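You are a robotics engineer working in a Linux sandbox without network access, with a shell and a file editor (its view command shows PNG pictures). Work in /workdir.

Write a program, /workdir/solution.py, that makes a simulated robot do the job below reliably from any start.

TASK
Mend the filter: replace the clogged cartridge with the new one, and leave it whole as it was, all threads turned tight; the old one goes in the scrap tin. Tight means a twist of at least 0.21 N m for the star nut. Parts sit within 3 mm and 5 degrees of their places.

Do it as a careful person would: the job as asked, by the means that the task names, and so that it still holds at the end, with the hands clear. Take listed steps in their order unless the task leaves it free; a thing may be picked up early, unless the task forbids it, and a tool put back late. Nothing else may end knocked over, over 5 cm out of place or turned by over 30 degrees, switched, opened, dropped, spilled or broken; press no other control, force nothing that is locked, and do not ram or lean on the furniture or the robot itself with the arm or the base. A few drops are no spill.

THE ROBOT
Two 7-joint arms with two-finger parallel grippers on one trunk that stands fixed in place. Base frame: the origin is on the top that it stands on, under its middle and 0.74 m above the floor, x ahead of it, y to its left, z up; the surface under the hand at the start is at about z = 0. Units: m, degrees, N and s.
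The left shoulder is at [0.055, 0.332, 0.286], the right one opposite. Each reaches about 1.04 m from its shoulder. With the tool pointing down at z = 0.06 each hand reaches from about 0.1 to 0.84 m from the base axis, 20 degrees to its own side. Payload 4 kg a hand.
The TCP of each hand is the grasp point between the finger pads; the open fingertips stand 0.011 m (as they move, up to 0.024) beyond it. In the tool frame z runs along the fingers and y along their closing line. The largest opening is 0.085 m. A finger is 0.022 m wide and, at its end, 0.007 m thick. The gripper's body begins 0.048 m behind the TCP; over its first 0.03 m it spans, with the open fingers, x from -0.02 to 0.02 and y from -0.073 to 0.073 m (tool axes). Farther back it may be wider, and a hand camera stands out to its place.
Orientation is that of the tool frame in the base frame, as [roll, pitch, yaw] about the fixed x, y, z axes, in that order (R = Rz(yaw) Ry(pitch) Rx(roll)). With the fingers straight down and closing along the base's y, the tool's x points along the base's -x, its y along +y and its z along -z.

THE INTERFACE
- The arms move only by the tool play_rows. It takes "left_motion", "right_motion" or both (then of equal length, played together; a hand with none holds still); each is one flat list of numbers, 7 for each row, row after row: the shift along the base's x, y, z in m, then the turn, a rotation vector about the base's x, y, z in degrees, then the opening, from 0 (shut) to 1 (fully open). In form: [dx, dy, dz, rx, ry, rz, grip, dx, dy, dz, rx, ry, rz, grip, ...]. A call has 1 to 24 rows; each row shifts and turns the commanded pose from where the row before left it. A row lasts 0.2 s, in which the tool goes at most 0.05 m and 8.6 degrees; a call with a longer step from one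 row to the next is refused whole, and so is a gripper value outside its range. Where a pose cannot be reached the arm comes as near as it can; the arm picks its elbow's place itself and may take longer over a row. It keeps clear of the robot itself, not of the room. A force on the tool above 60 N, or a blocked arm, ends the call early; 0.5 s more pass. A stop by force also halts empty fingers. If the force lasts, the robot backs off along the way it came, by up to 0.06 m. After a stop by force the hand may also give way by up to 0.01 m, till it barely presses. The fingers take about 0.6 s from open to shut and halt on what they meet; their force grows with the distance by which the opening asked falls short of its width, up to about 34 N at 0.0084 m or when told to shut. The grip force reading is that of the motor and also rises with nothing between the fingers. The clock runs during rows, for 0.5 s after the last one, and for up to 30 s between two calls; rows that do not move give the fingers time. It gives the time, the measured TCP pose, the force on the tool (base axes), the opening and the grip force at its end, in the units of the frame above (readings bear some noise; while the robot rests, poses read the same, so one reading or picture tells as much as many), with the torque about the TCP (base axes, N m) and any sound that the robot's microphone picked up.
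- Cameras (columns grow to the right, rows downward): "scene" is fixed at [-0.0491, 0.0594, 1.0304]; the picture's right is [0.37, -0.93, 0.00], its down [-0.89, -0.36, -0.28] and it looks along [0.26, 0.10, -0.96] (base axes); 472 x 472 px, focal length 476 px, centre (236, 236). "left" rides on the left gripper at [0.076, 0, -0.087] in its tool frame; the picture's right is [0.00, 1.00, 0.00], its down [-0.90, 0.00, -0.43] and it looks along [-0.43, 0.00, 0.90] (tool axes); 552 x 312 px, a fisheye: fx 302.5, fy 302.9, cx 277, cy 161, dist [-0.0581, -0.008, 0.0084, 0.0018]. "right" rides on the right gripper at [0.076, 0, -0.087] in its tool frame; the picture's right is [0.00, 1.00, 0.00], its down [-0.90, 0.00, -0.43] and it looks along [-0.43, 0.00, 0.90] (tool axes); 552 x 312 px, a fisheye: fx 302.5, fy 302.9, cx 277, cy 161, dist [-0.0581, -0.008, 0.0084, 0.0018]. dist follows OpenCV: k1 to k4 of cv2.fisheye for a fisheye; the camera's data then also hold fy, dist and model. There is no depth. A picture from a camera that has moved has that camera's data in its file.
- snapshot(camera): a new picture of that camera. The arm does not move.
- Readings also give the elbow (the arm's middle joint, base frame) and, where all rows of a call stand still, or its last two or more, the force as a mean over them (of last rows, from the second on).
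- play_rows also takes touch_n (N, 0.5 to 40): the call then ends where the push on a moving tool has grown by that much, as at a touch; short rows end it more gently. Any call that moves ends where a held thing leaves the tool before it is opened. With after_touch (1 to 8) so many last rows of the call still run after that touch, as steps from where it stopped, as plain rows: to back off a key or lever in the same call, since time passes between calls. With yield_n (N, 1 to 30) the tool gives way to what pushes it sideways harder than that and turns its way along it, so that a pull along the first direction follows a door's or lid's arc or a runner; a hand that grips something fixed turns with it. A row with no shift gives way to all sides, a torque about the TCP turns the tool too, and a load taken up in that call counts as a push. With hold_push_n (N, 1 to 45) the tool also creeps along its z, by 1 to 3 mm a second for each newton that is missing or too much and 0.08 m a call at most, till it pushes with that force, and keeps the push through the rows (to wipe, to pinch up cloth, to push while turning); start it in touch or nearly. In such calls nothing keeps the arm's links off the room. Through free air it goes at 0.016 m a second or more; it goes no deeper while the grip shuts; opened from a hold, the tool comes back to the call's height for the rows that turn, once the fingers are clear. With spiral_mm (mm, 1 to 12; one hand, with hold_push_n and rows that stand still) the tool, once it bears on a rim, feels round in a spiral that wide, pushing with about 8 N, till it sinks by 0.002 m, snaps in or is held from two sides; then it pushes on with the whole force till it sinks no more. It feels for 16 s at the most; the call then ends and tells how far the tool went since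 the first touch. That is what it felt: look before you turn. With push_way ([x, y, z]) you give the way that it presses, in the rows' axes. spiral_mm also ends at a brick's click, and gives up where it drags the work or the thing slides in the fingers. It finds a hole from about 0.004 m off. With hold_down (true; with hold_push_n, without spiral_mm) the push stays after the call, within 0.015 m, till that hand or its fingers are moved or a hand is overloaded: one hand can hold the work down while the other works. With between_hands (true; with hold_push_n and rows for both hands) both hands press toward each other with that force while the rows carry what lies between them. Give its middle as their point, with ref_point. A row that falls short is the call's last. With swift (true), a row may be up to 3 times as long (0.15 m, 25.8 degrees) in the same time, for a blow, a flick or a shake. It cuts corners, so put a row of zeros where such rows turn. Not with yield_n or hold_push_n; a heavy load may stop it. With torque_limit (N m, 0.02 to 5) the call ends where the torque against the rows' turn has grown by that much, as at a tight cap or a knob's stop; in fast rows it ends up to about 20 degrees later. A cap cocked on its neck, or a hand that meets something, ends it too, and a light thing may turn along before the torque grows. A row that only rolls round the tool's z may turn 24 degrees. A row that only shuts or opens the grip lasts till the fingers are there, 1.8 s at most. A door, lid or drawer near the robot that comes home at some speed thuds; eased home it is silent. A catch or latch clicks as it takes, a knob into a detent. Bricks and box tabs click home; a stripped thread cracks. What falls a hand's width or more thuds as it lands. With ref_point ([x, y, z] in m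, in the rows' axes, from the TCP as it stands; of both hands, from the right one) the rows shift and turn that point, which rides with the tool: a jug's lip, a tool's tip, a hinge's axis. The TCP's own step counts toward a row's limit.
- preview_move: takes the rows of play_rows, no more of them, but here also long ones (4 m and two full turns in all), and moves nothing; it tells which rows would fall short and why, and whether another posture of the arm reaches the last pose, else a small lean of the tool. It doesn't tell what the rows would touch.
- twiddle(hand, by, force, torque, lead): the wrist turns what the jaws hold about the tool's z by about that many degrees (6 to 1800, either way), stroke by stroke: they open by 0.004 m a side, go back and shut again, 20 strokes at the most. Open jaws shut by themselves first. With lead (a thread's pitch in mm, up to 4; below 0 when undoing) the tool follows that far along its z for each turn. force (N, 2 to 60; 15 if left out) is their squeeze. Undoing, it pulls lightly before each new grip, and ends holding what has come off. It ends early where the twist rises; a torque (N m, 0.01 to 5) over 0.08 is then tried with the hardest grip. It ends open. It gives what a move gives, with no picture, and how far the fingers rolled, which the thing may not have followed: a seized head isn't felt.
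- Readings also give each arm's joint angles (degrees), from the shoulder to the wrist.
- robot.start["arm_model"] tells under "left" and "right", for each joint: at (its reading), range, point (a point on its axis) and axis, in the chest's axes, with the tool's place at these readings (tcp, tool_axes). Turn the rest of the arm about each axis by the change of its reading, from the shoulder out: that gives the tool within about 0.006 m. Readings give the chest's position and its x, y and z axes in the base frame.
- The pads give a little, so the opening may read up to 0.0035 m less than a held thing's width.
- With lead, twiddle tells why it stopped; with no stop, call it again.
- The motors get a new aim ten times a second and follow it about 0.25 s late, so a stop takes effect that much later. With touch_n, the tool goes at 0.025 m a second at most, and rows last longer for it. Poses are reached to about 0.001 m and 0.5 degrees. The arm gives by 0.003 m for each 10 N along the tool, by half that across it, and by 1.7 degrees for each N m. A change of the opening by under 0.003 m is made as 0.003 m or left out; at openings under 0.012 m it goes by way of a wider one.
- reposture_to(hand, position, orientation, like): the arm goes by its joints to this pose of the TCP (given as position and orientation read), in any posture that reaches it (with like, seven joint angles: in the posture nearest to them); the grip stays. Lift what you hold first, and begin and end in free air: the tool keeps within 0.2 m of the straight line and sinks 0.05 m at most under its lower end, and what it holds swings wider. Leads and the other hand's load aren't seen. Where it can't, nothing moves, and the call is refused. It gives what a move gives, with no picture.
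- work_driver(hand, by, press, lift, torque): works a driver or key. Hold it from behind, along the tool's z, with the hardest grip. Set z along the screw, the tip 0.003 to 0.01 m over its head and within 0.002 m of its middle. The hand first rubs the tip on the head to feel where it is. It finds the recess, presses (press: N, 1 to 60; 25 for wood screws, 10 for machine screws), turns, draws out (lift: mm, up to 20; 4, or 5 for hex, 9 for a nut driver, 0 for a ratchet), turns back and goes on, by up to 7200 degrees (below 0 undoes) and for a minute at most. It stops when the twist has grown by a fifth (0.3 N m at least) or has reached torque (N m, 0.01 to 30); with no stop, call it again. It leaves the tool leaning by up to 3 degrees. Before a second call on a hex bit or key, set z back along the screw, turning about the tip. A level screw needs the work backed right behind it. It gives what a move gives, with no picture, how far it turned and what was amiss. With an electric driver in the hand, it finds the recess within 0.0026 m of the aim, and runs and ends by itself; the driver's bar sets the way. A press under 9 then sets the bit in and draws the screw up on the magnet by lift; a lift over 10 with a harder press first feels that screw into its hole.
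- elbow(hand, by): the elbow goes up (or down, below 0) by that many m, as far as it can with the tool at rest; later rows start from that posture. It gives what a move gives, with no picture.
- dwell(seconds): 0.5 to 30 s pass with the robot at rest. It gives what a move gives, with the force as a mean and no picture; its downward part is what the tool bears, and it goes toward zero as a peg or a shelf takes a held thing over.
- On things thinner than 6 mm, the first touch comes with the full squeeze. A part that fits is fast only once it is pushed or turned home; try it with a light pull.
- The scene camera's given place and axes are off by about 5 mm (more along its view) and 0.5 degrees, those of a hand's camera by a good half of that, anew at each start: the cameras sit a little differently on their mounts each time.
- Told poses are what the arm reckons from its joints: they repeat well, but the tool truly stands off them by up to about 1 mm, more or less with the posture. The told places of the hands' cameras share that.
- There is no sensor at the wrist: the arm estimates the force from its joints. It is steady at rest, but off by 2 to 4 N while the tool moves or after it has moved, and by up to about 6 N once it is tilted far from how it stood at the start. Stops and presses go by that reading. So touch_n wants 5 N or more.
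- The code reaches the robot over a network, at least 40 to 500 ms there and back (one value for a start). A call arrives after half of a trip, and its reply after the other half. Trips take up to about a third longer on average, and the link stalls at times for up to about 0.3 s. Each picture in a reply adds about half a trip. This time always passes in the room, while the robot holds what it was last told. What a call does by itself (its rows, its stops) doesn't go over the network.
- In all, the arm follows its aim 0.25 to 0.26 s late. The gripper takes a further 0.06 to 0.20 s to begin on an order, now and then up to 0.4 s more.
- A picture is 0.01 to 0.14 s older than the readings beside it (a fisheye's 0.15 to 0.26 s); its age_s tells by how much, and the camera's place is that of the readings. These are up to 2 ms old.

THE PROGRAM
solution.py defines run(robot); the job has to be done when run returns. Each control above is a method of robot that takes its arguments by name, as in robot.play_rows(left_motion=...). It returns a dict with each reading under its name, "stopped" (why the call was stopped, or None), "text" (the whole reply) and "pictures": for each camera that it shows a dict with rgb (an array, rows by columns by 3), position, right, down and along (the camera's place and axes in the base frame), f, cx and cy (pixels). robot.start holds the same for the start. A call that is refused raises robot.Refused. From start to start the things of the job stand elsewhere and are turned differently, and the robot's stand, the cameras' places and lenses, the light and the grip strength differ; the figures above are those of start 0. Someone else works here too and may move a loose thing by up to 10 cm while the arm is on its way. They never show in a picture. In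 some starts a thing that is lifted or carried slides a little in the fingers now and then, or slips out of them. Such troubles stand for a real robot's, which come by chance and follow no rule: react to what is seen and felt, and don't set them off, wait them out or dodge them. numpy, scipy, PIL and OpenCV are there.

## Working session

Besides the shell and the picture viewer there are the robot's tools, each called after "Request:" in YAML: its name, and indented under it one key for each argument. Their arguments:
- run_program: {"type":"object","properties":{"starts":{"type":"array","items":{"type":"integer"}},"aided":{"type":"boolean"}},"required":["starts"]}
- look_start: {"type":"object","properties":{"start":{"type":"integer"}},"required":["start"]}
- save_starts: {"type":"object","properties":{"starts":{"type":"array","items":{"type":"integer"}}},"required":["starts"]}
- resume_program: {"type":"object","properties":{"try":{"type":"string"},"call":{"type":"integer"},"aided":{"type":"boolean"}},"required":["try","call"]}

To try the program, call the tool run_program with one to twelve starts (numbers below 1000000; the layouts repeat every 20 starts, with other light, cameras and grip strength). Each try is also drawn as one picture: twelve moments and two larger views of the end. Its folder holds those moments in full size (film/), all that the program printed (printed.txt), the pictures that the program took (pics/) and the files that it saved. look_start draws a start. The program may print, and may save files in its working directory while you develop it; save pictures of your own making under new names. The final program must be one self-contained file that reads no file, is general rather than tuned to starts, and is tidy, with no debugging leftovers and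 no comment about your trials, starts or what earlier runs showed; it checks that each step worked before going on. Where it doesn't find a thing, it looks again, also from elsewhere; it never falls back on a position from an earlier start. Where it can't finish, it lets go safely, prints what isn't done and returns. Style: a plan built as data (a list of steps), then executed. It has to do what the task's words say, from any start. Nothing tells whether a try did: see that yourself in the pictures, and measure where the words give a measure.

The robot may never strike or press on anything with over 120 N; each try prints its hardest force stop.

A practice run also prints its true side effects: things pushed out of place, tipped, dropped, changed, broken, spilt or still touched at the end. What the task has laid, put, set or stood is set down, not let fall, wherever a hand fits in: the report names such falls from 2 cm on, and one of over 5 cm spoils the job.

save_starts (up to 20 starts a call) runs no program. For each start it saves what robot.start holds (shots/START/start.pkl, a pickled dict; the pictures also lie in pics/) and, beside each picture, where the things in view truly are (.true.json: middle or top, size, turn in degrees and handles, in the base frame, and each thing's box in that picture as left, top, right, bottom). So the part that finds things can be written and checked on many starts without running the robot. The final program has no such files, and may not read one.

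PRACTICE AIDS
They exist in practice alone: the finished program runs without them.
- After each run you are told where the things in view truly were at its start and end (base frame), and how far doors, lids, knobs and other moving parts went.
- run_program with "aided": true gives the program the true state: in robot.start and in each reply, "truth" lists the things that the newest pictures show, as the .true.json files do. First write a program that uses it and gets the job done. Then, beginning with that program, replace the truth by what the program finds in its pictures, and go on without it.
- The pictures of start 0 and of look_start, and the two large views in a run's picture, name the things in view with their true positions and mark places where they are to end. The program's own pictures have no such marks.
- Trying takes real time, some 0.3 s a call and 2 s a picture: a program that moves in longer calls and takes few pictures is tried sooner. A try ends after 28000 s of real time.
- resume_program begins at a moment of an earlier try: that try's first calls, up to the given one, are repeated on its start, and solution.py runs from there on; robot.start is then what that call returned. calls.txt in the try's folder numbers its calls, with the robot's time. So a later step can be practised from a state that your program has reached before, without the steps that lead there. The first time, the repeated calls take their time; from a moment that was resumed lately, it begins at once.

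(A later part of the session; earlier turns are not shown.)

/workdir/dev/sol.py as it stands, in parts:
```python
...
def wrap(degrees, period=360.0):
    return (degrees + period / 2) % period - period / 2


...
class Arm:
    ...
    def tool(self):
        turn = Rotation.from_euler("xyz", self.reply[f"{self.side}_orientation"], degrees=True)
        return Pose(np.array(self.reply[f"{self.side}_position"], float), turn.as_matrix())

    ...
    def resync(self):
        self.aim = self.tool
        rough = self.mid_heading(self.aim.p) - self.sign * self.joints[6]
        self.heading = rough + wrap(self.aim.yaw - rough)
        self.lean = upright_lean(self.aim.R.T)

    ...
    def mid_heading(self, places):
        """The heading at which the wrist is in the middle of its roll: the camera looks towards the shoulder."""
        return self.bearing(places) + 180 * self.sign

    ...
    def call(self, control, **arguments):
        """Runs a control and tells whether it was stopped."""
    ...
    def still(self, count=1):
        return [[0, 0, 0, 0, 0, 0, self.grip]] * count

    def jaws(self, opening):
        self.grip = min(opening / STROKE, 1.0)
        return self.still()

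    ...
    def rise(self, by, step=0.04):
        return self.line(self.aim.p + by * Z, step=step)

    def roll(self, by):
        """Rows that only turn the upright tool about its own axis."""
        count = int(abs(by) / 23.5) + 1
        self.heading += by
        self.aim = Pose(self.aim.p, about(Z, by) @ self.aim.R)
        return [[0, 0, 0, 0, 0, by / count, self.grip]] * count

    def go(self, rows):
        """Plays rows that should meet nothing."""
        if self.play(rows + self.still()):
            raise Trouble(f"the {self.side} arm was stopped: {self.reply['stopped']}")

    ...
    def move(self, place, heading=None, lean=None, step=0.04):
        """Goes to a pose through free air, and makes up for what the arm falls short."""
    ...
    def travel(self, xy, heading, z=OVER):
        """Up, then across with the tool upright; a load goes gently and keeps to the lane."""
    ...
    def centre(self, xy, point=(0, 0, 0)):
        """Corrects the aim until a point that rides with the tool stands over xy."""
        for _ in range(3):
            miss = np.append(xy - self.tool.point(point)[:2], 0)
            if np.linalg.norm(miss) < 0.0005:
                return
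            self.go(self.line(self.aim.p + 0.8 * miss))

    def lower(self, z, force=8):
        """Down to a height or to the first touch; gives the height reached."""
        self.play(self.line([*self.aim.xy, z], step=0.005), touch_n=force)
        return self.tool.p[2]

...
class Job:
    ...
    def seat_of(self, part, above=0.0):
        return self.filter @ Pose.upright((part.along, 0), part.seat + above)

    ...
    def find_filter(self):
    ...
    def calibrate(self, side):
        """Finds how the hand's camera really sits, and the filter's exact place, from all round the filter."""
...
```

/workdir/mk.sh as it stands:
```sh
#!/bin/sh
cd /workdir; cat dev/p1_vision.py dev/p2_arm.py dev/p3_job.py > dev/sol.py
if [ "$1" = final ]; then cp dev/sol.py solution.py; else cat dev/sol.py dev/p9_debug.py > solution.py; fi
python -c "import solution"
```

```bash
cd /workdir; head -c 29000 dev/p3_job.py
```

```text
# ---------------------------------------------------------------- things

def block(length, width, height):
    """Points that fill a box."""
    spans = [np.linspace(low, high, int((high - low) / 0.009) + 2)
             for low, high in ((-length / 2, length / 2), (-width / 2, width / 2), (0, height))]
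    return np.array(list(itertools.product(*spans)))


def post(radius, height):
    """Points that fill an upright cylinder."""
    points = block(2 * radius, 2 * radius, height)
    points[:, :2] *= radius / np.maximum(np.linalg.norm(points[:, :2], axis=1, keepdims=True), radius)
    return points


def walls(length, width, height):
    return np.vstack([rectangle(length, width, z, spacing=0.01)[:, :3] for z in np.arange(height, -0.01, -0.02)])


@dataclass(eq=False)
class Thing:
    """Something loose, with what is known of where it is. Heights are those of its foot."""
    name: str
    shape: Shape
    hull: np.ndarray
    tilts: tuple = (0,)       # in which it can come to rest
    reversible: bool = True   # it is the same after half a turn about the vertical, in any of them
    width: float = 0.0        # between the jaws
    opening: float = 0.0      # of the jaws as they come down round it
    hold: float = 0.0         # of the TCP above its foot
    seat: float = 0.0         # in the filter
    thread: float = 0.0       # how far it is screwed down to its seat
    entry: float = 0.0        # where it first meets the filter on its way down
    along: float = 0.0        # of its seat from the filter's middle
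    fitted: bool = False
    lost: bool = False        # it has to be looked for before it is taken
    pose: Pose = None

    @property
    def middle(self):
        return self.pose.point(self.shape.middle)

    @property
    def floor(self):
        return self.middle[2] - self.depth(self.pose.R)

    @property
    def has_heading(self):
        """Whether it matters how it is turned about the vertical."""
        return self.shape.oblong or 20 < self.pose.tilt < 160

    @property
    def sticks_out(self):
        """Whether it lies so that its far end is out of the picture of a hand that takes it."""
        return self.pose.tilt > 20 and not self.thread

    def depth(self, axes):
        """How far it reaches below its middle when it has these axes."""
        return -((self.hull - self.shape.middle) @ axes[2]).min()

    def rests(self, tilt, floor=0.0):
        """Its poses in a tilt on a floor, turned all ways, with its middle over the origin."""
        turns = [0.0]
        if self.shape.oblong or tilt % 180:
            turns = np.arange(0, 180, 10.0) if self.reversible else np.arange(0, 360, 30.0)
        return [Pose((floor + self.depth(axes)) * Z - axes @ self.shape.middle, axes)
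                for axes in about(Z, turns) @ about(Y, tilt)]

    def turned_round(self):
        axes = about(Z, 180) @ self.pose.R
        return replace(self, pose=Pose(self.middle - axes @ self.shape.middle, axes))

    def grasp_place(self, heading, lean):
        """Where the TCP stands for the pads to meet it at the same spot whatever the lean, clear of its floor."""
        axes = tool_axes(heading, lean)
        place = self.pose.point((self.hold - PAD) * Z) - PAD * axes[:, 2]
        tips = place[2] + TIP * axes[2, 2] - 0.011 * abs(axes[2, 0])
        return place + max(self.floor + 0.002 - tips, 0) * Z


def star_nut(side, along):
    return Thing(f"{side} star nut", NUT_SHAPE, np.vstack([post(0.015, 0.012) + 0.006 * Z, post(0.009, 0.006)]),
                 tilts=(0, 45, 90, 180), reversible=False, width=0.0295, opening=0.05, hold=0.028,
                 seat=0.154, thread=0.007, entry=0.168, along=along, fitted=True)


def cartridge(name, shape, fitted):
    return Thing(name, shape, post(0.02, 0.097), tilts=(0, 90), width=0.0395, opening=0.07, hold=0.102,
                 seat=0.038, entry=0.051, fitted=fitted)


PITCH = 0.00125    # of the rods' thread
SWEEP = 300        # degrees that the wrist turns a nut in one stroke
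TIGHT = 0.3        # N m
TIN_FLOOR = 0.004
CELL = 0.008       # of the map of the bench
WITNESSES = 2      # how many views it takes to bear something out
BENCH = np.array([[0.05, -0.54], [0.58, 0.54]])      # corners of the stretch in which things are looked for
STATIONS = np.array([[0.18, -0.5], [0.5, 0.5]])      # and of that which they are looked at from
BASE_HULL = np.vstack([block(0.15, 0.076, 0.032), block(0.19, 0.022, 0.007)]
                      + [points + side * x * X for side in (-1, 1)
                         for points, x in ((post(0.004, 0.168), ROD), (block(0.01, 0.14, 0.022), 0.035))])
TRUNK_HULL = walls(0.2, 0.1, 0.5)

HEADINGS = np.arange(0, 360, 30.0)
SURVEY = [("left", (0.33, 0.28), 270), ("left", (0.24, 0.14), 0),
          ("right", (0.33, -0.28), -270), ("right", (0.24, -0.14), 0)]
SECOND_LOOKS = [("right", (0.4, -0.15), 180), ("right", (0.33, -0.05), -90), ("right", (0.33, -0.25), 90),
                ("left", (0.4, 0.15), 180), ("left", (0.33, 0.05), 90), ("left", (0.33, 0.25), 90)]


# ---------------------------------------------------------------- the job

class Job:
    def __init__(self, robot):
        self.robot = robot
        self.arms = {side: Arm(robot, side) for side in ("right", "left")}
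        self.nuts = [star_nut("right", -ROD), star_nut("left", ROD)]
        self.head = Thing("head", HEAD_SHAPE, np.vstack([block(0.144, 0.062, 0.017), post(0.012, 0.037)]),
                          width=0.062, opening=STROKE, hold=0.026, seat=0.137, entry=0.164, fitted=True)
        self.sleeve = Thing("sleeve", SLEEVE_SHAPE, post(0.029, 0.11), tilts=(0, 90), width=0.058, opening=STROKE,
                            hold=0.108, seat=0.032, entry=0.135, fitted=True)
        self.old = cartridge("clogged cartridge", OLD_SHAPE, True)
        self.new = cartridge("new cartridge", NEW_SHAPE, False)
        self.tin = Thing("scrap tin", TIN_SHAPE, walls(0.16, 0.13, 0.04))
        self.things = [*self.nuts, self.head, self.sleeve, self.old, self.new, self.tin]
        self.filter = None     # frame of the filter's base, x along its rods
        self.views = []        # (arm, view) of the survey
        self.tried = []        # grasps chosen since the last one that held
        self.bad_spots = []    # where setting a part down met something
        self.cells = np.mgrid[0:100, 0:160, 0:1][..., 0].transpose(1, 2, 0) * CELL + [0.0, -0.64, 0.0]
        self.wood = np.zeros(self.cells.shape[:2], int)   # how many views showed bare bench in each cell

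    def use(self, side):
        """The arm of that side, with the other one out of its way."""
        for arm in self.arms.values():
            if arm.side != side:
                arm.stow()
        return self.arms[side]

    def handiest(self, place):
        return max(self.arms.values(), key=lambda arm: min(arm.reach(place, arm.mid_heading(place), 0), 0.05)
                   - 0.02 * np.linalg.norm(place - arm.shoulder))

    def seat_of(self, part, above=0.0):
        return self.filter @ Pose.upright((part.along, 0), part.seat + above)

    # ------------------------------------------------------------ finding

    def look_from(self, side, xy, heading, z=HIGH):
        arm = self.use(side)
        arm.travel(xy, heading, max(z, OVER))
        if z < OVER and not arm.load:
            arm.move(np.array([*xy, z]))
        return arm.look()

    def look_round(self, stations):
        """The views from those of the stations that an arm gets to."""
        views = []
        for station in stations:
            with contextlib.suppress(OutOfReach):
                views.append(self.look_from(*station))
        return views

    def find_filter(self):
        self.views, self.wood[:], found = [], 0, []
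        for station in SURVEY + SECOND_LOOKS:
            view = self.look_from(*station)
            self.views.append((self.arms[station[0]], view))
            self.note_wood(view)
            found += search(view, CLOSED_SHAPE, self.head.rests(0, self.head.seat), *BENCH)
            pose, score = best_of(found)
            if len(self.views) >= len(SURVEY) and score > SEEN:
                self.filter = Pose.upright(pose.xy, 0.0, 90 + wrap(pose.yaw - 90, 180))
                return
        raise Trouble("the filter is nowhere to be seen")

    def calibrate(self, side):
        """Finds how the hand's camera really sits, and the filter's exact place, from all round the filter."""
        arm, views = self.use(side), []
        for turn, along, z in ((0, 0, 0.3), (0, -ROD, 0.225), (90, 0, 0.225), (180, ROD, 0.225), (270, 0, 0.225),
                               (180, 0, 0.3)):
            place = self.filter.point((along, 0, z))
            arm.move(place, arm.mid_heading(place) + arm.wound(arm.sign * turn, place), 0)
            views.append(arm.look())
            self.note_wood(views[-1])
        mount, head, score = solve_mount(views, self.seat_of(self.head))
        if score < SEEN:
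            self.find_filter()
            raise Trouble("the close views do not show the filter")
        arm.mount, self.filter = mount, Pose.upright(head.xy, 0.0, head.yaw)
        for part in self.things:
            if part.fitted:
                part.pose = self.seat_of(part)

    def find_loose_things(self):
        for arm, view in self.views:
            view.remount(arm.mount)
        for thing in (self.tin, self.new):
            pose, score = best_of([match for _, view in self.views for match in self.matches(thing, view, *BENCH)])
            if score > SEEN:
                thing.pose = pose
            else:
                self.hunt(thing)
        for frame, hull in [(self.filter, BASE_HULL)] + [(t.pose, t.hull) for t in (self.tin, self.new)]:
            local = frame.inverse().point(self.cells)[..., :2]
            self.wood[(abs(local) < abs(hull[:, :2]).max(0) + 0.02).all(-1)] = WITNESSES

    def rivals(self, thing):
        """Points on what could hide a thing or pass for it: a nut only for a nut, the tin's floor for the sleeve."""
        points = self.solids(*[thing] if thing.thread else [thing, *self.nuts])
        if thing is self.sleeve:
            points = np.vstack([points, self.tin.pose.point(block(0.16, 0.13, 0.04))])
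        return cKDTree(points)

    def in_plain_view(self, thing, pose, eye):
        """Whether no other thing stands where this one would, or between it and the eye."""
        middle = pose.point(thing.shape.middle)
        sightline = np.linspace(middle + thing.depth(-pose.R) * Z, eye, 80)
        return self.rivals(thing).query([middle, *sightline])[0].min() > 0.008

    def matches(self, thing, view, low, high, tilt=0, floor=0.0):
        """Where the picture shows a thing at rest; no drawing and nothing else known may pass for it."""
        def possible(middles):
            free = self.rivals(thing).query(middles, distance_upper_bound=0.01)[0] > 0.008
            cells = np.round((middles - self.cells[0, 0])[:, :2] / CELL).astype(int)
            return free & ((self.wood[tuple(cells.T)] >= WITNESSES) | (thing.pose is None))

        found = search(view, thing.shape, thing.rests(tilt, floor), low, high, possible)
        return [(pose, score) for pose, score in found if self.in_plain_view(thing, pose, view.camera.p)]

    def sight(self, thing, view):
        """Updates where a thing is, if the picture shows it where it was or on the bench nearby."""
        last, swing = thing.pose, 5 * (thing.has_heading and not thing.fitted)
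        found = [fit([view], thing.shape, last, flat(0.006, swing=swing))]
        if not thing.fitted:
            low, high = np.clip([thing.middle[:2] - 0.15, thing.middle[:2] + 0.15], *BENCH)
            tilt = min(thing.tilts, key=lambda rest: abs(rest - last.tilt))
            found += [(pose, score - 0.08) for pose, score in self.matches(thing, view, low, high, tilt)
                      if score - 0.08 > SEEN]
        pose, score = best_of(found)
        if score > CONFIRMED:
            thing.pose = pose
            if thing.shape.oblong and abs(wrap(pose.yaw - last.yaw)) > 90:
                thing.pose = thing.turned_round().pose
        return score > CONFIRMED

    def guesses(self, thing, view, low, high):
        """All that may be a thing in a picture, the best first: in any tilt on the bench, or on the filter."""
        regions = [(low, high, 0.0)]
        if thing.thread and self.head.fitted:
            regions.append((*np.clip([self.filter.xy - 0.075, self.filter.xy + 0.075], low, high), thing.seat))
        found = [match for (*corners, floor), tilt in itertools.product(regions, thing.tilts)
                 for match in self.matches(thing, view, *corners, tilt, floor)]
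        if thing.seat and thing.pose is not None:
            found += [fit([view], thing.shape, self.seat_of(thing, above), flat(0.006))
                      for above in (0, thing.thread, thing.entry - thing.seat)]
        return [pose for pose, score in sorted(found, key=lambda match: -match[1]) if score > CONFIRMED]

    def close_stations(self, thing, guess):
        """Stations for slanting views of a guess from all sides, as low as there is room for."""
        middle, stations = guess.point(thing.shape.middle), []
        arm, obstacles = self.handiest(middle), self.obstacles(thing)
        for heading in arm.mid_heading(middle) + np.array([-135, -45, 45, 135]):
            axes = tool_axes(heading)
            for z in (min(middle[2] + 9 * thing.shape.middle[2], NEAR), NEAR, OVER):
                xy = np.clip(middle[:2] + 0.45 * max(z - middle[2], 0) * axes[:2, 0], *STATIONS)
                place = np.array([*xy, z])
                if self.room(arm, obstacles, place, heading, 0, hand_balls(arm.width)) > 0.02 and (
                        self.on_seat(thing, guess) or self.in_plain_view(thing, guess, place + axes @ EYE)):
                    stations.append((arm.side, xy, heading, z))
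                    break
        return stations

    @staticmethod
    def witnesses(thing, guess, views):
        """The views that bear a guess out best, and their mean score."""
        scores = np.array([fit([view], thing.shape, guess, flat(0.006, 0.003))[1] for view in views])
        best = np.argsort(-scores)[:WITNESSES]
        return [views[index] for index in best], scores[best].mean()

    def examine(self, thing, guess, far_views):
        """The pose near a guess on which close views agree best, and its score; the thing may lean on something."""
        middle = guess.point(thing.shape.middle)
        views = self.look_round(self.close_stations(thing, guess))
        views = [view for view in views if view.inside(view.project(middle))]
        views += far_views[:1 if views else WITNESSES]
        seeds = [guess] + [pose for view in views
                           for pose in self.guesses(thing, view, middle[:2] - 0.05, middle[:2] + 0.05)[:6]]
        pose, score = best_of([fit(views, thing.shape, seed, flat(0.006, 0.002, 8)) for seed in seeds])
        askew = fit(views, thing.shape, pose, flat(0.006, 0.003, 6) + [("shift", Z, 0.012, 0.004),
                                                                      ("turn", pose.R[:, 1], 21, 7)])
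        return best_of([(pose, score), (askew[0], askew[1] - 0.05)])

    def on_seat(self, part, pose):
        return bool(part.seat) and pose.tilt < 20 and np.linalg.norm(pose.xy - self.seat_of(part).xy) < 0.01

    def hunt(self, thing):
        """Looks for a thing from one round of stations after another, and examines whatever may be it."""
        rounds, views, guesses, ruled_out = [SURVEY[::-1], SECOND_LOOKS], [], [], []
        if thing.pose is not None:
            place = np.array([*np.clip(thing.middle[:2], *STATIONS), HIGH])
            arm = self.handiest(place)
            rounds.insert(0, [(arm.side, place[:2], heading) for heading in arm.mid_heading(place) + [-120, 0, 120]])
        for stations in rounds:
            for view in self.look_round(stations):
                views.append(view)
                guesses += self.guesses(thing, view, *BENCH)[:6]
            judged = [(guess, *self.witnesses(thing, guess, views)) for guess in guesses]
            allowed = len(ruled_out) + 2
            for guess, far_views, merit in sorted(judged, key=lambda entry: -entry[2]):
                middle = guess.point(thing.shape.middle)
                if merit < CONFIRMED or len(ruled_out) == allowed:
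                    break
                if all(np.linalg.norm(middle - place) > 0.03 for place in ruled_out):
                    pose, score = self.examine(thing, guess, far_views)
                    if score > SEEN:
                        thing.pose, thing.fitted, thing.lost = pose, self.on_seat(thing, pose), False
                        return
                    ruled_out.append(middle)
        raise Trouble(f"the {thing.name} is nowhere to be seen")

    # ------------------------------------------------------------ room to move

    def note_wood(self, view):
        pixels = view.project(self.cells)
        self.wood += (view.sample(view.colours["wood"], pixels) > 0.5) & view.inside(pixels)

    def solids(self, *leave_out):
        return np.vstack([TRUNK_HULL, self.filter.point(BASE_HULL)]
                         + [thing.pose.point(thing.hull) for thing in self.things
                            if thing not in leave_out and thing.pose is not None])

    def heights(self):
        """Whatever hides the bench is taken to rise steeply; behind the lane, a large thing may also lean back."""
        hidden = cv2.morphologyEx(np.uint8(self.wood < WITNESSES), cv2.MORPH_OPEN, np.ones((3, 3), np.uint8))
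        _, labels, stats, _ = cv2.connectedComponentsWithStats(hidden * (self.cells[..., 0] > LANE))
        large = np.uint8((labels > 0) & (stats[labels, cv2.CC_STAT_AREA] > 300))
        behind = np.maximum.accumulate(cv2.dilate(large, np.ones((1, 7), np.uint8)))
        return 2.75 * CELL * np.maximum(cv2.distanceTransform(hidden, cv2.DIST_L2, 5), np.cumsum(behind, 0))

    def obstacles(self, leave_out, floor=0.0):
        """Points on all that rises above a floor, known or not."""
        heights = self.heights()
        lowest = cv2.erode(heights, np.ones((3, 3), np.uint8))
        contours = [self.cells[(heights > z) & (lowest <= z)] + z * Z for z in np.arange(0.01, 0.3, 0.01)]
        points = np.vstack([*contours, self.solids(leave_out)])
        return cKDTree(points[points[:, 2] > floor + 0.003])

    @staticmethod
    def room(arm, obstacles, places, heading, lean, balls):
        """For each place of the TCP, the smaller of its gap to other things and its reserve of reach."""
        gaps, _ = obstacles.query(places[..., None, :] + balls[:, :3] @ tool_axes(heading, lean).T,
                                  distance_upper_bound=0.1)
        return np.minimum(np.minimum((gaps - balls[:, 3]).min(-1), 1.5 * arm.reach(places, heading, lean)), 0.05)

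    @staticmethod
    def can_bring(arm, part, goals, lean):
        return any(arm.reach(goals + part.hold * Z, heading, lean).max() > 0.012 for heading in HEADINGS)

    def choose_grasp(self, part, goals):
        """The arm, heading and lean with the most room; for a fallen part, one from which it can be stood up."""
        obstacles, options = self.obstacles(part, part.floor), []
        fallen = part.pose.tilt > 20
        headings = part.pose.yaw + np.array([0, 180]) if part.has_heading else HEADINGS
        leans = (0, -15, *STEEP) if fallen else (0, -15)
        if part.fitted:
            headings, leans = self.filter.yaw + np.array([0, 180]), leans if part is self.old else (0,)
        guises = [part, part.turned_round()] if fallen and part.reversible else [part]
        for arm, guise, heading, lean in itertools.product(self.arms.values(), guises, headings, leans):
            place = guise.grasp_place(heading, lean)
            room = arm.reach(place, heading, lean) if part.fitted else self.room(
                arm, obstacles, place, heading, lean, hand_balls(part.opening))
            if room > 0.004:
                grasp = arm.side, round(heading / 30) % 12, lean
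                upright = upright_lean(tool_axes(heading, lean).T @ guise.pose.R)
                bother = (0.0005 * rest_tilts(upright)[0] + 0.04 * (not self.can_bring(arm, part, goals, upright))
                          + 0.012 * bool(lean) + 0.004 * (arm.side == "left") + 2e-5 * abs(arm.wound(heading, place))
                          + 0.025 * self.tried.count(grasp))
                options.append((min(room, 0.035) - bother, grasp, heading, guise.pose))
        if not options:
            raise Trouble(f"there is no room for a hand at the {part.name}")
        _, grasp, heading, part.pose = max(options, key=lambda option: option[0])
        self.tried.append(grasp)
        return self.use(grasp[0]), heading, grasp[2]

    def choose_release(self, arm, spots, cost):
        """The least tilt, and the spot and heading with the most room for the load, the hand and the next grasp."""
        part, hand = arm.load, hand_balls(arm.load.opening)
        obstacles, load = self.obstacles(part), arm.held.point(part.shape.edges[::3, :3])
        balls = np.vstack([hand, np.column_stack([load, np.zeros(len(load))])])
        cost = cost + sum(np.linalg.norm(spots - bad, axis=1) < 0.03 for bad in self.bad_spots)
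        for tilt in rest_tilts(upright_lean(arm.held.R)):
            lean, options = arm.lean_for(tilt), []
            for heading in HEADINGS:
                places = spots - arm.sole(tool_axes(heading, lean))
                room = np.min([self.room(arm, obstacles, places, heading, lean, balls)]
                              + [self.room(arm, obstacles, places, heading, later, hand)
                                 for later in STEEP if tilt], 0)
                merit = room - cost - 2e-5 * abs(arm.wound(heading, places))
                best = np.argmax(merit)
                options.append((merit[best], room[best], best, heading))
            _, room, best, heading = max(options)
            if room > 0.006:
                return spots[best], heading, tilt
        raise Trouble(f"there is no room to set the {part.name} down")

    # ------------------------------------------------------------ taking

    def approach(self, part, goals):
        """Brings an open hand just above the part, following it if it has been moved."""
        for _ in range(6):
            if part.lost:
                self.hunt(part)
            arm, heading, lean = self.choose_grasp(part, goals)
            planned = part.grasp_place(heading, lean)
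            arm.travel(planned[:2], heading)
            for z, tip in ((OVER, 0), (planned[2] + 0.05, lean)):
                arm.go(arm.jaws(part.opening) + arm.line(arm.aim.p, lean=tip))
                arm.move(np.array([*part.grasp_place(heading, lean)[:2], z]))
                if z == OVER or not part.sticks_out:
                    part.lost = not self.sight(part, arm.look())
                if part.lost:
                    break
                if np.linalg.norm(part.grasp_place(heading, lean) - planned) > 0.012:
                    self.tried.pop()
                    break
            else:
                heading = arm.heading + wrap(part.pose.yaw - heading, 180) * part.has_heading
                place = part.grasp_place(heading, lean)
                arm.move(place + 0.035 * Z, heading)
                arm.centre(place[:2])
                return arm, place
        raise Trouble(f"the {part.name} could not be approached")

    @staticmethod
    def between_fingers(arm, part):
        """The part's pose as the picture shows it between the open fingers."""
        pose, score = fit([arm.look()], part.shape, part.pose, flat(0.006))
        if score < CONFIRMED:
            part.lost = True
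            raise Trouble(f"the {part.name} is not between the fingers")
        return pose

    def pick(self, part, goals):
        """Grasps a part as it lies and lifts it clear."""
        arm, place = self.approach(part, goals)
        if arm.lower(place[2], 10) > place[2] + 0.003:
            raise Trouble(f"the fingers met something at the {part.name}")
        pose = part.pose if part.sticks_out else self.between_fingers(arm, part)
        if part.fitted and part.thread:
            self.unscrew(arm, part)
            pose = Pose(arm.tool.p - part.hold * Z, pose.R)
        else:
            arm.go(arm.jaws(0))
        if abs(arm.width - part.width) > 0.004:
            part.lost = True
            raise Trouble(f"the fingers did not close on the {part.name}")
        arm.load, arm.held, part.fitted, self.tried = part, arm.tool.inverse() @ pose, False, []
        arm.held.p[1] -= arm.held.point(part.shape.middle)[1]
        arm.go(arm.rise(0.02, 0.007) + arm.line([*arm.aim.xy, OVER], step=0.03))
        arm.check_hold()
        return arm

    def take(self, part, goals):
        """Gets a part upright in a hand that reaches one of the goals; a fallen one is stood up by quarter turns."""
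        for _ in range(6):
            arm = self.pick(part, goals)
            lean = upright_lean(arm.held.R)
            if abs(lean) < 24 and self.can_bring(arm, part, goals, lean):
                return arm
            self.set_down(arm)
        raise Trouble(f"no hand got a useful hold of the {part.name}")

    # ------------------------------------------------------------ putting

    def spots_in_tin(self):
        spots = self.tin.pose.point(np.mgrid[-0.04:0.041:0.01, -0.02:0.021:0.01, 0:1].reshape(3, -1).T)
        spots[:, 2] = TIN_FLOOR
        return spots, 0.05 * np.linalg.norm(spots - self.tin.pose.p, axis=1)

    def spots_on_bench(self):
        """Spots and what each costs: near the filter is good, near a shoulder is not."""
        spots = np.mgrid[0.22:0.5:0.025, -0.42:0.42:0.025, 0:1].reshape(3, -1).T
        spots = spots[np.linalg.norm(spots - self.tin.pose.p, axis=1) > 0.1]
        shoulder = np.min([np.linalg.norm(spots[:, :2] - arm.shoulder[:2], axis=1) for arm in self.arms.values()], 0)
        return spots, 0.03 * np.linalg.norm(spots - self.filter.p, axis=1) + 0.2 * np.maximum(0.34 - shoulder, 0)

    def set_down(self, arm, into_tin=False):
        """Sets the load down, as upright as can be, on a free spot of the bench or in the tin."""
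        part = arm.load
        others = [self.tin] if into_tin else [t for t in self.things if not t.fitted and t is not part]
        for _ in range(5):
            spot, heading, tilt = self.choose_release(arm, *(self.spots_in_tin() if into_tin else self.spots_on_bench()))
            arm.travel(spot[:2], heading)
            view, before = arm.check_hold(), [thing.pose.xy for thing in others]
            seen = [self.sight(thing, view) for thing in others]
            if into_tin and not seen[0]:
                self.hunt(self.tin)
            elif all(np.linalg.norm(thing.pose.xy - xy) < 0.012 for thing, xy in zip(others, before)):
                arm.hover(spot, spot[2] + 0.02, tilt)
                if arm.land(spot[2] - 0.005) < 0.013:
                    break
                self.bad_spots.append(spot)
        else:
            raise Trouble(f"the {part.name} could not be set down")
        arm.let_go()
        part.pose = Pose.upright(part.middle, spot[2], part.pose.yaw)
        arm.go(arm.rise(0.04, 0.015))
        arm.lift()
        if tilt or not self.sight(part, arm.look()):
            self.hunt(part)

    def insert(self, arm):
        """Lowers the load onto its seat; a nut comes to rest where its thread begins."""
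        part = arm.load
        rest = self.seat_of(part, part.thread)
        heading = self.filter.yaw + 180 * (arm.side == "right")
        if part.shape.oblong:
            heading = arm.heading + rest.yaw - (arm.tool @ arm.held).yaw
        for _ in range(3):
            arm.travel(rest.xy, heading)
            arm.check_hold()
            arm.hover(rest.p, part.entry + 0.012)
            arm.centre(rest.xy, arm.held.p)
            for _ in range(3):
                gap = arm.land(rest.p[2])
                if gap < -0.004:
                    part.lost = True
                    raise Trouble(f"the {part.name} sinks past its seat")
                if gap < 0.003:
                    arm.let_go()
                    part.fitted, part.pose = True, rest
                    self.between_fingers(arm, part)
                    return
                arm.feel_in()
        raise Trouble(f"the {part.name} does not go onto its seat")

    # ------------------------------------------------------------ threads

    def unscrew(self, arm, nut):
        """Turns a nut stroke by stroke under a light pull, until it follows the hand."""
        first, rise = arm.mid_heading(nut.pose.p) - SWEEP / 2 - 8 * arm.sign, PITCH * SWEEP / 360
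        for _ in range(16):
            place = nut.pose.p + nut.hold * Z
            arm.go(arm.jaws(0.043) + arm.roll(first - arm.heading) + arm.line(place))
 
```

```bash
cd /workdir; tail -c +28900 dev/p3_job.py; echo ------; cat dev/t5.py; echo ------; cat dev/p9_debug.py; echo -----; cat dev/t4.py; ls; ls runs 2>/dev/null | tail -5
```

```text
 nut.hold * Z
            arm.go(arm.jaws(0.043) + arm.roll(first - arm.heading) + arm.line(place))
            low = arm.tool.p[2]
            arm.go(arm.jaws(0) + arm.rise(0.0025) + arm.roll(SWEEP) + arm.rise(0.0045))
            if arm.tool.p[2] > low + 0.0048:
                return
            nut.pose = self.seat_of(nut, min(nut.pose.p[2] - nut.seat + rise, nut.thread))
            arm.go(arm.rise(rise - 0.007))
        raise Trouble(f"the {nut.name} does not come off")

    def run_down(self, arm, nut):
        """Turns a nut most of the way down its thread under a light push."""
        first, drop = arm.mid_heading(nut.pose.p) + SWEEP / 2 - 8 * arm.sign, PITCH * SWEEP / 360
        arm.go(arm.line(arm.aim.p + 0.003 * Z, lean=0))
        while nut.pose.p[2] - drop > nut.seat:
            arm.go(arm.jaws(0.043) + arm.roll(first - arm.heading) + arm.line(nut.pose.p + nut.hold * Z))
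            if arm.play(arm.jaws(0) + arm.rise(-0.002) + arm.roll(-SWEEP), torque_limit=0.45):
                break
            nut.pose = Pose(nut.pose.p - drop * Z, nut.pose.R)
        arm.go(arm.jaws(0.043))

    def tighten(self, nut):
        """Turns a nut until it takes the torque, and tells how far; one that jams or spins is fitted anew."""
        arm, seat, turned = self.use("right"), self.seat_of(nut), 0.0
        place = seat.p + (nut.hold + 0.001) * Z
        arm.travel(place[:2], arm.mid_heading(place) + 20)
        arm.go(arm.jaws(0.043))
        arm.move(place + 0.03 * Z)
        arm.centre(place[:2])
        arm.lower(place[2], 10)
        for _ in range(4):
            stopped = arm.call(self.robot.twiddle, hand=arm.side, by=720, force=20, torque=TIGHT, lead=PITCH * 1000)
            tight = stopped and "torque asked" in arm.reply["stopped"]
            turned += abs(arm.reply["fingers rolled"])
            arm.resync()
            if tight:
                break
        arm.go(arm.jaws(0.05))
        nut.pose, score = fit([arm.look()], nut.shape, self.seat_of(nut, 0.003), [("shift", Z, 0.008, 0.001)])
        arm.go(arm.rise(0.04))
        nut.lost = score < CONFIRMED
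        if not tight or nut.lost or nut.pose.p[2] > nut.seat + 0.0035:
            self.fit_part(nut)
            raise Trouble(f"the {nut.name} did not come tight on the head")
        return turned

    def even_out(self):
        """Drawing one end of the head down frees the other nut, so both are tried until neither gives."""
        for _ in range(4):
            if max(self.tighten(nut) for nut in self.nuts) < 45:
                return
        raise Trouble("the nuts keep giving")

    # ------------------------------------------------------------ steps

    def set_aside(self, part):
        if part.lost:
            self.hunt(part)
        if part.fitted or part.floor > 0.01 or np.linalg.norm(part.middle[:2] - self.filter.xy) < 0.15:
            self.set_down(self.take(part, self.seat_of(part).p[None]))

    def in_tin(self, part):
        return (abs(self.tin.pose.inverse().point(part.middle)) < [0.07, 0.055, 0.06]).all()

    def scrap(self, part):
        if part.lost:
            self.hunt(part)
        if not self.in_tin(part):
            self.set_down(self.take(part, self.spots_in_tin()[0]), into_tin=True)
        if not self.in_tin(part):
            raise Trouble(f"the {part.name} is not in the tin")

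    def fit_part(self, part):
        arm = self.take(part, self.seat_of(part).p[None])
        self.insert(arm)
        if part.thread:
            self.run_down(arm, part)
        arm.go(arm.rise(0.04, 0.015))

    def free_hands(self):
        """After trouble: sets down what a hand still holds, opens it and lifts it clear."""
        for arm in self.arms.values():
            if arm.load:
                self.set_down(arm)
            elif arm.aim.p[2] < OVER - 0.005:
                arm.go(arm.jaws(max(arm.width + 0.012, 0.043)) + arm.rise(0.03, 0.015))
                arm.lift()

    def clear_hands(self):
        for arm in self.arms.values():
            arm.stow()

    def give_up(self):
        """Lets go safely: a load that found no spot is lowered onto whatever is under it."""
        with contextlib.suppress(Trouble):
            self.free_hands()
        for arm in self.arms.values():
            with contextlib.suppress(Trouble):
                if arm.load:
                    arm.land(0.0)
                    arm.let_go()
                arm.stow()

    def plan(self):
        stack = [*self.nuts, self.head, self.sleeve]
        return [
            ("find the filter", self.find_filter),
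            ("true the left camera", self.calibrate, "left"),
            ("true the right camera", self.calibrate, "right"),
            ("find the tin and the new cartridge", self.find_loose_things),
            *[(f"take the {part.name} off", self.set_aside, part) for part in stack],
            ("put the clogged cartridge in the scrap tin", self.scrap, self.old),
            *[(f"fit the {part.name}", self.fit_part, part) for part in [self.new, *stack[::-1]]],
            *[(f"tighten the {nut.name}", self.tighten, nut) for nut in self.nuts],
            ("make sure that both nuts are tight", self.even_out),
            ("take the hands clear", self.clear_hands),
        ]


def run(robot):
    job = Job(robot)
    steps = job.plan()
    for index, (title, action, *arguments) in enumerate(steps):
        for attempt in range(6):
            try:
                if attempt:
                    job.free_hands()
                action(*arguments)
                break
            except Trouble as trouble:
                print(f"{title}: {trouble}")
        else:
            job.give_up()
            print("Not done:", "; ".join(dict.fromkeys(step[0] for step in steps[index:])))
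            return
    print("The filter is mended.")
------


# measures the twist that it takes to undo each nut after the job
_run1=run
def run(robot):
    _run1(robot); j=_S['job']
    if not all(n.fitted for n in j.nuts) or not j.new.fitted: return
    a=j.arms['right']; a.robot=robot; F=open('twist.txt','w')
    def mean(): 
        R=[robot.dwell(seconds=0.5) for _ in range(14)]; t=[r['right_ft_torque'][2] for r in R]
        return round(float(np.mean(t)),2),round(float(np.std(t)),2),round(wrap(a.tool.yaw-a.aim.yaw),1)
    for nut in j.nuts:
        place=j.seat_of(nut).p+(nut.hold+0.001)*Z
        a.travel(place[:2],a.mid_heading(place)); a.go(a.jaws(0.043)); a.move(place+0.03*Z); a.centre(place[:2]); a.lower(place[2],10); T=[mean()]; a.go(a.jaws(0)+a.still(2)); T+=[mean()]
        for k in range(8):
            a.go(a.roll(3.0 if nut.along<0 else -3.0)+a.still(1)); T.append(mean())
            if abs(T[-1][0]-T[0][0])>0.5: break
        print(nut.name,'undo' if nut.along<0 else 'on',T,file=F,flush=True); a.go(a.jaws(0.05)); a.go(a.rise(0.04))
------


# ---- development wrapper
import pickle as _pk, traceback as _tb, builtins as _bi, time as _tm
_run=run; _LOG=[]; _F=None; _S={'q':1,'t':0,'truth':[],'n':0,'job':None}
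def _w(*a): print(*a,file=_F); _F.flush()
def _r(v,k=1000,d=1): return np.round(np.array(v,float)*k,d).tolist()
class _Robot:
    def __init__(s,r):
        s._r=r; s.start=r.start; s.Refused=r.Refused
        for n in ('play_rows','snapshot','twiddle','dwell','preview_move','reposture_to','elbow'): setattr(s,n,s._mk(n))
    def _mk(s,n):
        def f(**k):
            r=getattr(s._r,n)(**k); _S['n']+=1
            if 'time_s' in r: _S['t']=r['time_s']
            if 'left_elbow' in r:
                _S['ey']=max(_S.get('ey',0),r['left_elbow'][1]); _S['ez']=min(_S.get('ez',1),r['left_elbow'][2],r['right_elbow'][2]); _S['q1']=max(_S.get('q1',0),abs(r['right_joint angles'][0]),abs(r['left_joint angles'][0]))
            for x in r:
                if 'sound' in x and r[x]: _w('   SOUND #%d'%_S['n'],r[x])
            if n=='snapshot':
                h=k['camera']; _S['truth']=r.get('truth',[]); j=_S['job']; a=j.arms[h]
                pic=dict(r['pictures'][h]); pic['png']=cv2.imencode('.png',pic.pop('rgb'))[1]
                _LOG.append(dict(tag=[x.name for x in _tb.extract_stack() if x.name not in('g','f','look','look_from','look_round')][-2:],hand=h,pic=pic,truth=_S['truth'],p=a.tool.p,R=a.tool.R,w=a.width,mount=a.mount,t=_S['t'],load=a.load and a.load.name,held=a.held and (a.held.p.copy(),a.held.R.copy()),n=_S['n']))
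            elif n=='play_rows':
                h='left' if 'left_motion' in k else 'right'; _S['last']=(h,_r(r[h+'_position'],d=0),r[h+'_contact_force'],_r(r[h+'_joint angles'],1,0),(r['stopped'] or '')[:60],r['text'][:160].split('time_s')[0]); o={x:y for x,y in k.items() if 'motion' not in x}
                if (o and list(o)!=['torque_limit'] and not _S.get('q')) or (r['stopped'] and (not o or not _S.get('q'))) or _S.get('v'): _w('   #%d %.0fs'%(_S['n'],_S['t']),h[0],o,_r(r[h+'_position']),'F',r[h+'_contact_force'],'Tz',r[h+'_ft_torque'][2],'w',r[h+'_width'],(r['stopped'] or '')[:110], r['text'][:200].split('\n')[0] if 'spiral_mm' in o else '')
            elif 'hand' in k: _w('   #%d %.0fs'%(_S['n'],_S['t']),n,r.get('stopped'),r.get('fingers rolled'),r.get('strokes'),_r(r[k['hand']+'_position']),_r(r[k['hand']+'_joint angles'],1,0))
            return r
        return f
_NAMES={'head':'filter head','sleeve':'clear sleeve'}
def _err(thing,pose):
    n=_NAMES.get(thing.name,'star nut' if 'nut' in thing.name else thing.name)
    T=[t for t in _S['truth'] if t['name']==n]
    if pose is None: return ''
    if not T: return 'tilt ?/%.0f'%pose.tilt
    c=pose.point(thing.shape.middle); t=min(T,key=lambda t:np.linalg.norm(c-t['centre']))
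    return 'err %s tilt %s/%.0f'%(_r(c-t['centre'],d=0),t['tilt'],pose.tilt)+(' yaw %.1f'%wrap(pose.yaw-t['yaw'],180) if thing.shape.oblong else '')
_fit=fit
def fit(*a,**k):
    r=_fit(*a,**k); _S.setdefault('sc',[]).append(round(r[1],2)); return r
def _wrap(name,after=None,C=Job):
    f=getattr(C,name); st=isinstance(C.__dict__[name],staticmethod)
    def g(self,*a,**k):
        if not after: _w('%s %s #%d %.0fs'%(name,[getattr(x,'name',getattr(x,'side',x)) for x in a[:1] if not isinstance(x,np.ndarray)],_S['n'],_S['t']))
        _S['sc']=[]
        r=f(*a,**k) if st else f(self,*a,**k)
        if after: after(self,r,*a)
        return r
    setattr(C,name,g)
for _n in ('find_filter','calibrate','find_loose_things','hunt','pick','set_down','insert','unscrew','run_down','tighten','free_hands','give_up'): _wrap(_n)
_wrap('sight',lambda j,r,t,*a:_w('  sight[%d]'%(len(_LOG)-1),t.name[:9],int(r),_S['sc'][:1],max(_S['sc']),t.pose and _r(t.middle,d=0),_err(t,t.pose)))
_wrap('between_fingers',lambda j,r,a,t:_w('  between[%d]'%(len(_LOG)-1),_S['sc'],_err(t,r)))
_wrap('check_hold',lambda a,r:_w('  hold[%d]'%(len(_LOG)-1),_S['sc'],_r(a.held.p,d=0),'lean %.0f'%upright_lean(a.held.R),_err(a.load,a.tool@a.held),_r(a.joints,1,0)),Arm)
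_wrap('choose_grasp',lambda j,r,*a:_w('  grasp',r[0].side,round(r[1]),r[2]))
_wrap('choose_release',lambda j,r,*a:_w('  release',_r(r[0],d=0),r[1:]))
_wrap('land',lambda a,r,*x:_w('  land',_r(r),_r(a.joints,1,0)),Arm)
_wrap('calibrate',lambda j,r,s:_w('  mount',_r(j.arms[s].mount),_r(j.filter.p),round(j.filter.yaw,2),_err(j.head,j.head.pose)))
_wrap('examine',lambda j,r,t,g,v:_w('  examine[%d]'%(len(_LOG)-1),_r(g.point(t.shape.middle),d=0),'%.2f'%r[1],_r(r[0].point(t.shape.middle),d=0),_err(t,r[0])))
_wrap('tighten',lambda j,r,t:_w('  nut',_S['sc'],_r(t.pose.p),_err(t,t.pose)))
_wrap('find_loose_things',lambda j,r:_w('  loose',_r(j.tin.pose.p,d=0),_r(j.new.pose.p,d=0)))
_init=Job.__init__
def _i(self,r): _init(self,r); _S['job']=self
Job.__init__=_i
_ti=Trouble.__init__
def _t(self,*a): _ti(self,*a); _w('TROUBLE #%d %.0fs'%(_S['n'],_S['t']),*a); _w('     last:',_S.get('last'))
Trouble.__init__=_t
def run(robot):
    global _F
    _F=open('log.txt','w'); t0=_tm.process_time()
    try: _run(_Robot(robot))
    except Exception: _w(_tb.format_exc()); print(_tb.format_exc()[-500:])
    finally:
        _w('END',_S['n'],'calls',_S['t'],'s; cpu',round(_tm.process_time()-t0),'elbow y,z',_S.get('ey'),_S.get('ez'),'q1',_S.get('q1')); _pk.dump(_LOG,open('log.pkl','wb')); _F.close()
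-----


# recovery test: the whole job, with the jaws opened on purpose during chosen carries
_travel=Arm.travel; _T={'n':0}
def _tr(self,xy,heading,z=OVER):
    if self.load and abs(upright_lean(self.held.R))<20:
        key=(self.load.name,'on' if np.linalg.norm(np.asarray(xy)-_S['job'].seat_of(self.load).xy)<0.01 else 'off')
        if key in _T['drop']:
            _T['drop'].remove(key); self.lift(); d=np.append(xy-self.aim.xy,0); k=_T['rng'].uniform(0.55,0.9) if key[1]=='off' else _T['rng'].uniform(0.0,0.4)
            rows=self.line(self.aim.p+k*d,step=0.022); self.grip=1.0; rows+=self.line(self.aim.p+0.03*unit(d),step=0.022)
            _w('DROP',key); self.play(rows+self.still(2))
    _travel(self,xy,heading,z)
Arm.travel=_tr
_run0=run
def run(robot):
    seed=int(abs(robot.start['right_position'][0])*1e4+abs(robot.start['left_position'][1])*1e5); _T['rng']=np.random.default_rng(seed)
    _T['drop']=list(DROPS); _run0(robot)
body.py
dev
lib0.py
lib1.py
mk.sh
pics
runs
shots
solution.py
start0
tmp
027_start107
027_start109
027_start110
027_start112
027_start114
```

```bash
cd /workdir; cat > dev/t6.py <<'E'


# twist against angle, and twiddle's stops at rising torques
def run(robot):
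    F=open('twist.txt','w'); j=Job(robot)
    def w(*a): print(*a,file=F,flush=True)
    j.find_filter(); j.calibrate('right'); a=j.arms['right']
    def mean(n=10):
        R=[robot.dwell(seconds=0.5) for _ in range(n)]; t=[r['right_ft_torque'][2] for r in R]
        return '%.2f sd %.2f lag %.1f w %.4f'%(np.mean(t),np.std(t),wrap(a.tool.yaw-a.aim.yaw),a.width)
    def goto(nut,off=0):
        place=j.seat_of(nut).p+(nut.hold+0.001)*Z
        a.travel(place[:2],a.mid_heading(place)+off); a.go(a.jaws(0.043)); a.move(place+0.03*Z); a.centre(place[:2]); a.lower(place[2],10)
    def snd(): return [a.reply[x] for x in a.reply if 'sound' in x and a.reply[x]]
    nut=j.nuts[1]; goto(nut,20)
    w('long dwell',[robot.dwell(seconds=4)['right_ft_torque'][2] for _ in range(8)],'short',[robot.dwell(seconds=0.5)['right_ft_torque'][2] for _ in range(8)])
    w('still rows',[robot.play_rows(right_motion=[0,0,0,0,0,0,a.grip]*20)['right_ft_torque'][2] for _ in range(8)])
    def tw(by,**k):
        a.call(robot.twiddle,hand='right',by=by,force=20,**k); a.resync(); w('twiddle',by,k,a.reply.get('fingers rolled'),a.reply.get('strokes'),a.reply['stopped'],snd())
    tw(720,torque=0.3,lead=1.25); w(a.reply['text'])
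    a.go(a.jaws(0.043)+a.roll(-100)+a.jaws(0)+a.roll(200)+a.jaws(0.043)+a.roll(-100)); w('undone by 200')
    for t in (0.3,0.3,0.3,0.4,0.4,0.5,0.5,0.6,0.7,0.8,1.0):
        tw(720,torque=t,lead=1.25)
        if snd(): break
    a.go(a.jaws(0.05)); a.go(a.rise(0.04))
    nut=j.nuts[0]; goto(nut,30); w('open',mean(20)); a.go(a.jaws(0)+a.still(2)); w('shut',mean(20)); ang=0
    for d in [3,3,6,6,12,12,18,20,20]+[-10]*2+[-20]*3+[-10]*18:
        a.go(a.roll(d)+a.still(1)); ang-=d; s=snd(); w(ang,mean(),s)
        if s: break
    a.go(a.jaws(0.05)); w('open',mean(20)); a.go(a.rise(0.04))
E
./mk.sh; cat dev/sol.py dev/t6.py > solution.py; python -c "import solution"
```

```text
(no output)
```

Request:
run_program:
  starts: [1,2,3]
  aided: true

```text
start 1: the program ran to its end; ended at 934 s after 496 calls; force stops 0; side effects: none; picture: runs/028_start1/film.png
truly, at the start (base frame, m): new cartridge middle [0.236, -0.272, 0.049], turned 19.0 degrees; clear sleeve middle [0.36, 0.0, 0.087], turned -90.0 degrees; filter head middle [0.36, 0.0, 0.155], turned -90.0 degrees; star nut middle [0.36, 0.058, 0.163], turned -90.0 degrees; star nut middle [0.36, -0.058, 0.163], turned -90.0 degrees; clogged cartridge middle [0.36, 0.0, 0.087], turned -90.0 degrees; flt scrap top [0.287, 0.247, 0.004], turned -60.0 degrees; wine filter leaflet middle [0.579, 0.065, 0.133], turned -84.0 degrees; scrap tin middle [0.287, 0.247, 0.02], turned -60.0 degrees
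truly, at the end (base frame, m): new cartridge middle [0.236, -0.272, 0.049], turned 19.0 degrees; clear sleeve middle [0.36, 0.0, 0.087], turned -90.0 degrees; filter head middle [0.36, 0.0, 0.155], turned -90.0 degrees; star nut middle [0.36, 0.058, 0.163], turned -127.0 degrees; star nut middle [0.36, -0.058, 0.163], turned -101.0 degrees; clogged cartridge middle [0.36, 0.0, 0.087], turned -90.0 degrees; flt scrap top [0.287, 0.247, 0.004], turned -60.0 degrees; wine filter leaflet middle [0.579, 0.065, 0.133], turned -84.0 degrees; scrap tin middle [0.287, 0.247, 0.02], turned -60.0 degrees

start 2: the program ran to its end; ended at 977 s after 497 calls; force stops 0; side effects: none; picture: runs/028_start2/film.png
truly, at the start (base frame, m): new cartridge middle [0.23, -0.132, 0.049], turned -53.0 degrees; clear sleeve middle [0.36, 0.0, 0.087], turned -90.0 degrees; filter head middle [0.36, 0.0, 0.155], turned -90.0 degrees; star nut middle [0.36, 0.058, 0.163], turned -90.0 degrees; star nut middle [0.36, -0.058, 0.163], turned -90.0 degrees; clogged cartridge middle [0.36, 0.0, 0.087], turned -90.0 degrees; flt scrap top [0.27, 0.265, 0.004], turned -129.0 degrees; scrap tin middle [0.27, 0.265, 0.02], turned -129.0 degrees
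truly, at the end (base frame, m): new cartridge middle [0.23, -0.132, 0.049], turned -53.0 degrees; clear sleeve middle [0.36, 0.0, 0.087], turned -90.0 degrees; filter head middle [0.36, 0.0, 0.155], turned -90.0 degrees; star nut middle [0.36, 0.058, 0.163], turned -146.0 degrees; star nut middle [0.36, -0.058, 0.163], turned -101.0 degrees; clogged cartridge middle [0.36, 0.0, 0.087], turned -90.0 degrees; flt scrap top [0.27, 0.265, 0.004], turned -129.0 degrees; wine filter leaflet middle [0.627, -0.107, 0.133], turned -88.0 degrees; scrap tin middle [0.27, 0.265, 0.02], turned -129.0 degrees

start 3: the program ran to its end; ended at 1262 s after 498 calls; force stops 0; side effects: none; picture: runs/028_start3/film.png
truly, at the start (base frame, m): new cartridge middle [0.205, -0.194, 0.049], turned 177.0 degrees; clear sleeve middle [0.31, -0.1, 0.087], turned -90.0 degrees; filter head middle [0.31, -0.1, 0.155], turned -90.0 degrees; star nut middle [0.31, -0.042, 0.163], turned -90.0 degrees; star nut middle [0.31, -0.158, 0.163], turned -90.0 degrees; clogged cartridge middle [0.31, -0.1, 0.087], turned -90.0 degrees; flt scrap top [0.209, 0.218, 0.004], turned -87.0 degrees; wine filter leaflet middle [0.53, -0.091, 0.133], turned -78.0 degrees
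truly, at the end (base frame, m): new cartridge middle [0.205, -0.194, 0.049], turned 177.0 degrees; clear sleeve middle [0.31, -0.1, 0.087], turned -90.0 degrees; filter head middle [0.31, -0.1, 0.155], turned -90.0 degrees; star nut middle [0.31, -0.042, 0.163], turned -136.0 degrees; star nut middle [0.31, -0.158, 0.163], turned -108.0 degrees; clogged cartridge middle [0.31, -0.1, 0.087], turned -90.0 degrees; flt scrap top [0.209, 0.218, 0.004], turned -87.0 degrees; wine filter leaflet middle [0.53, -0.091, 0.133], turned -78.0 degrees; scrap tin middle [0.209, 0.218, 0.02], turned -87.0 degrees
```

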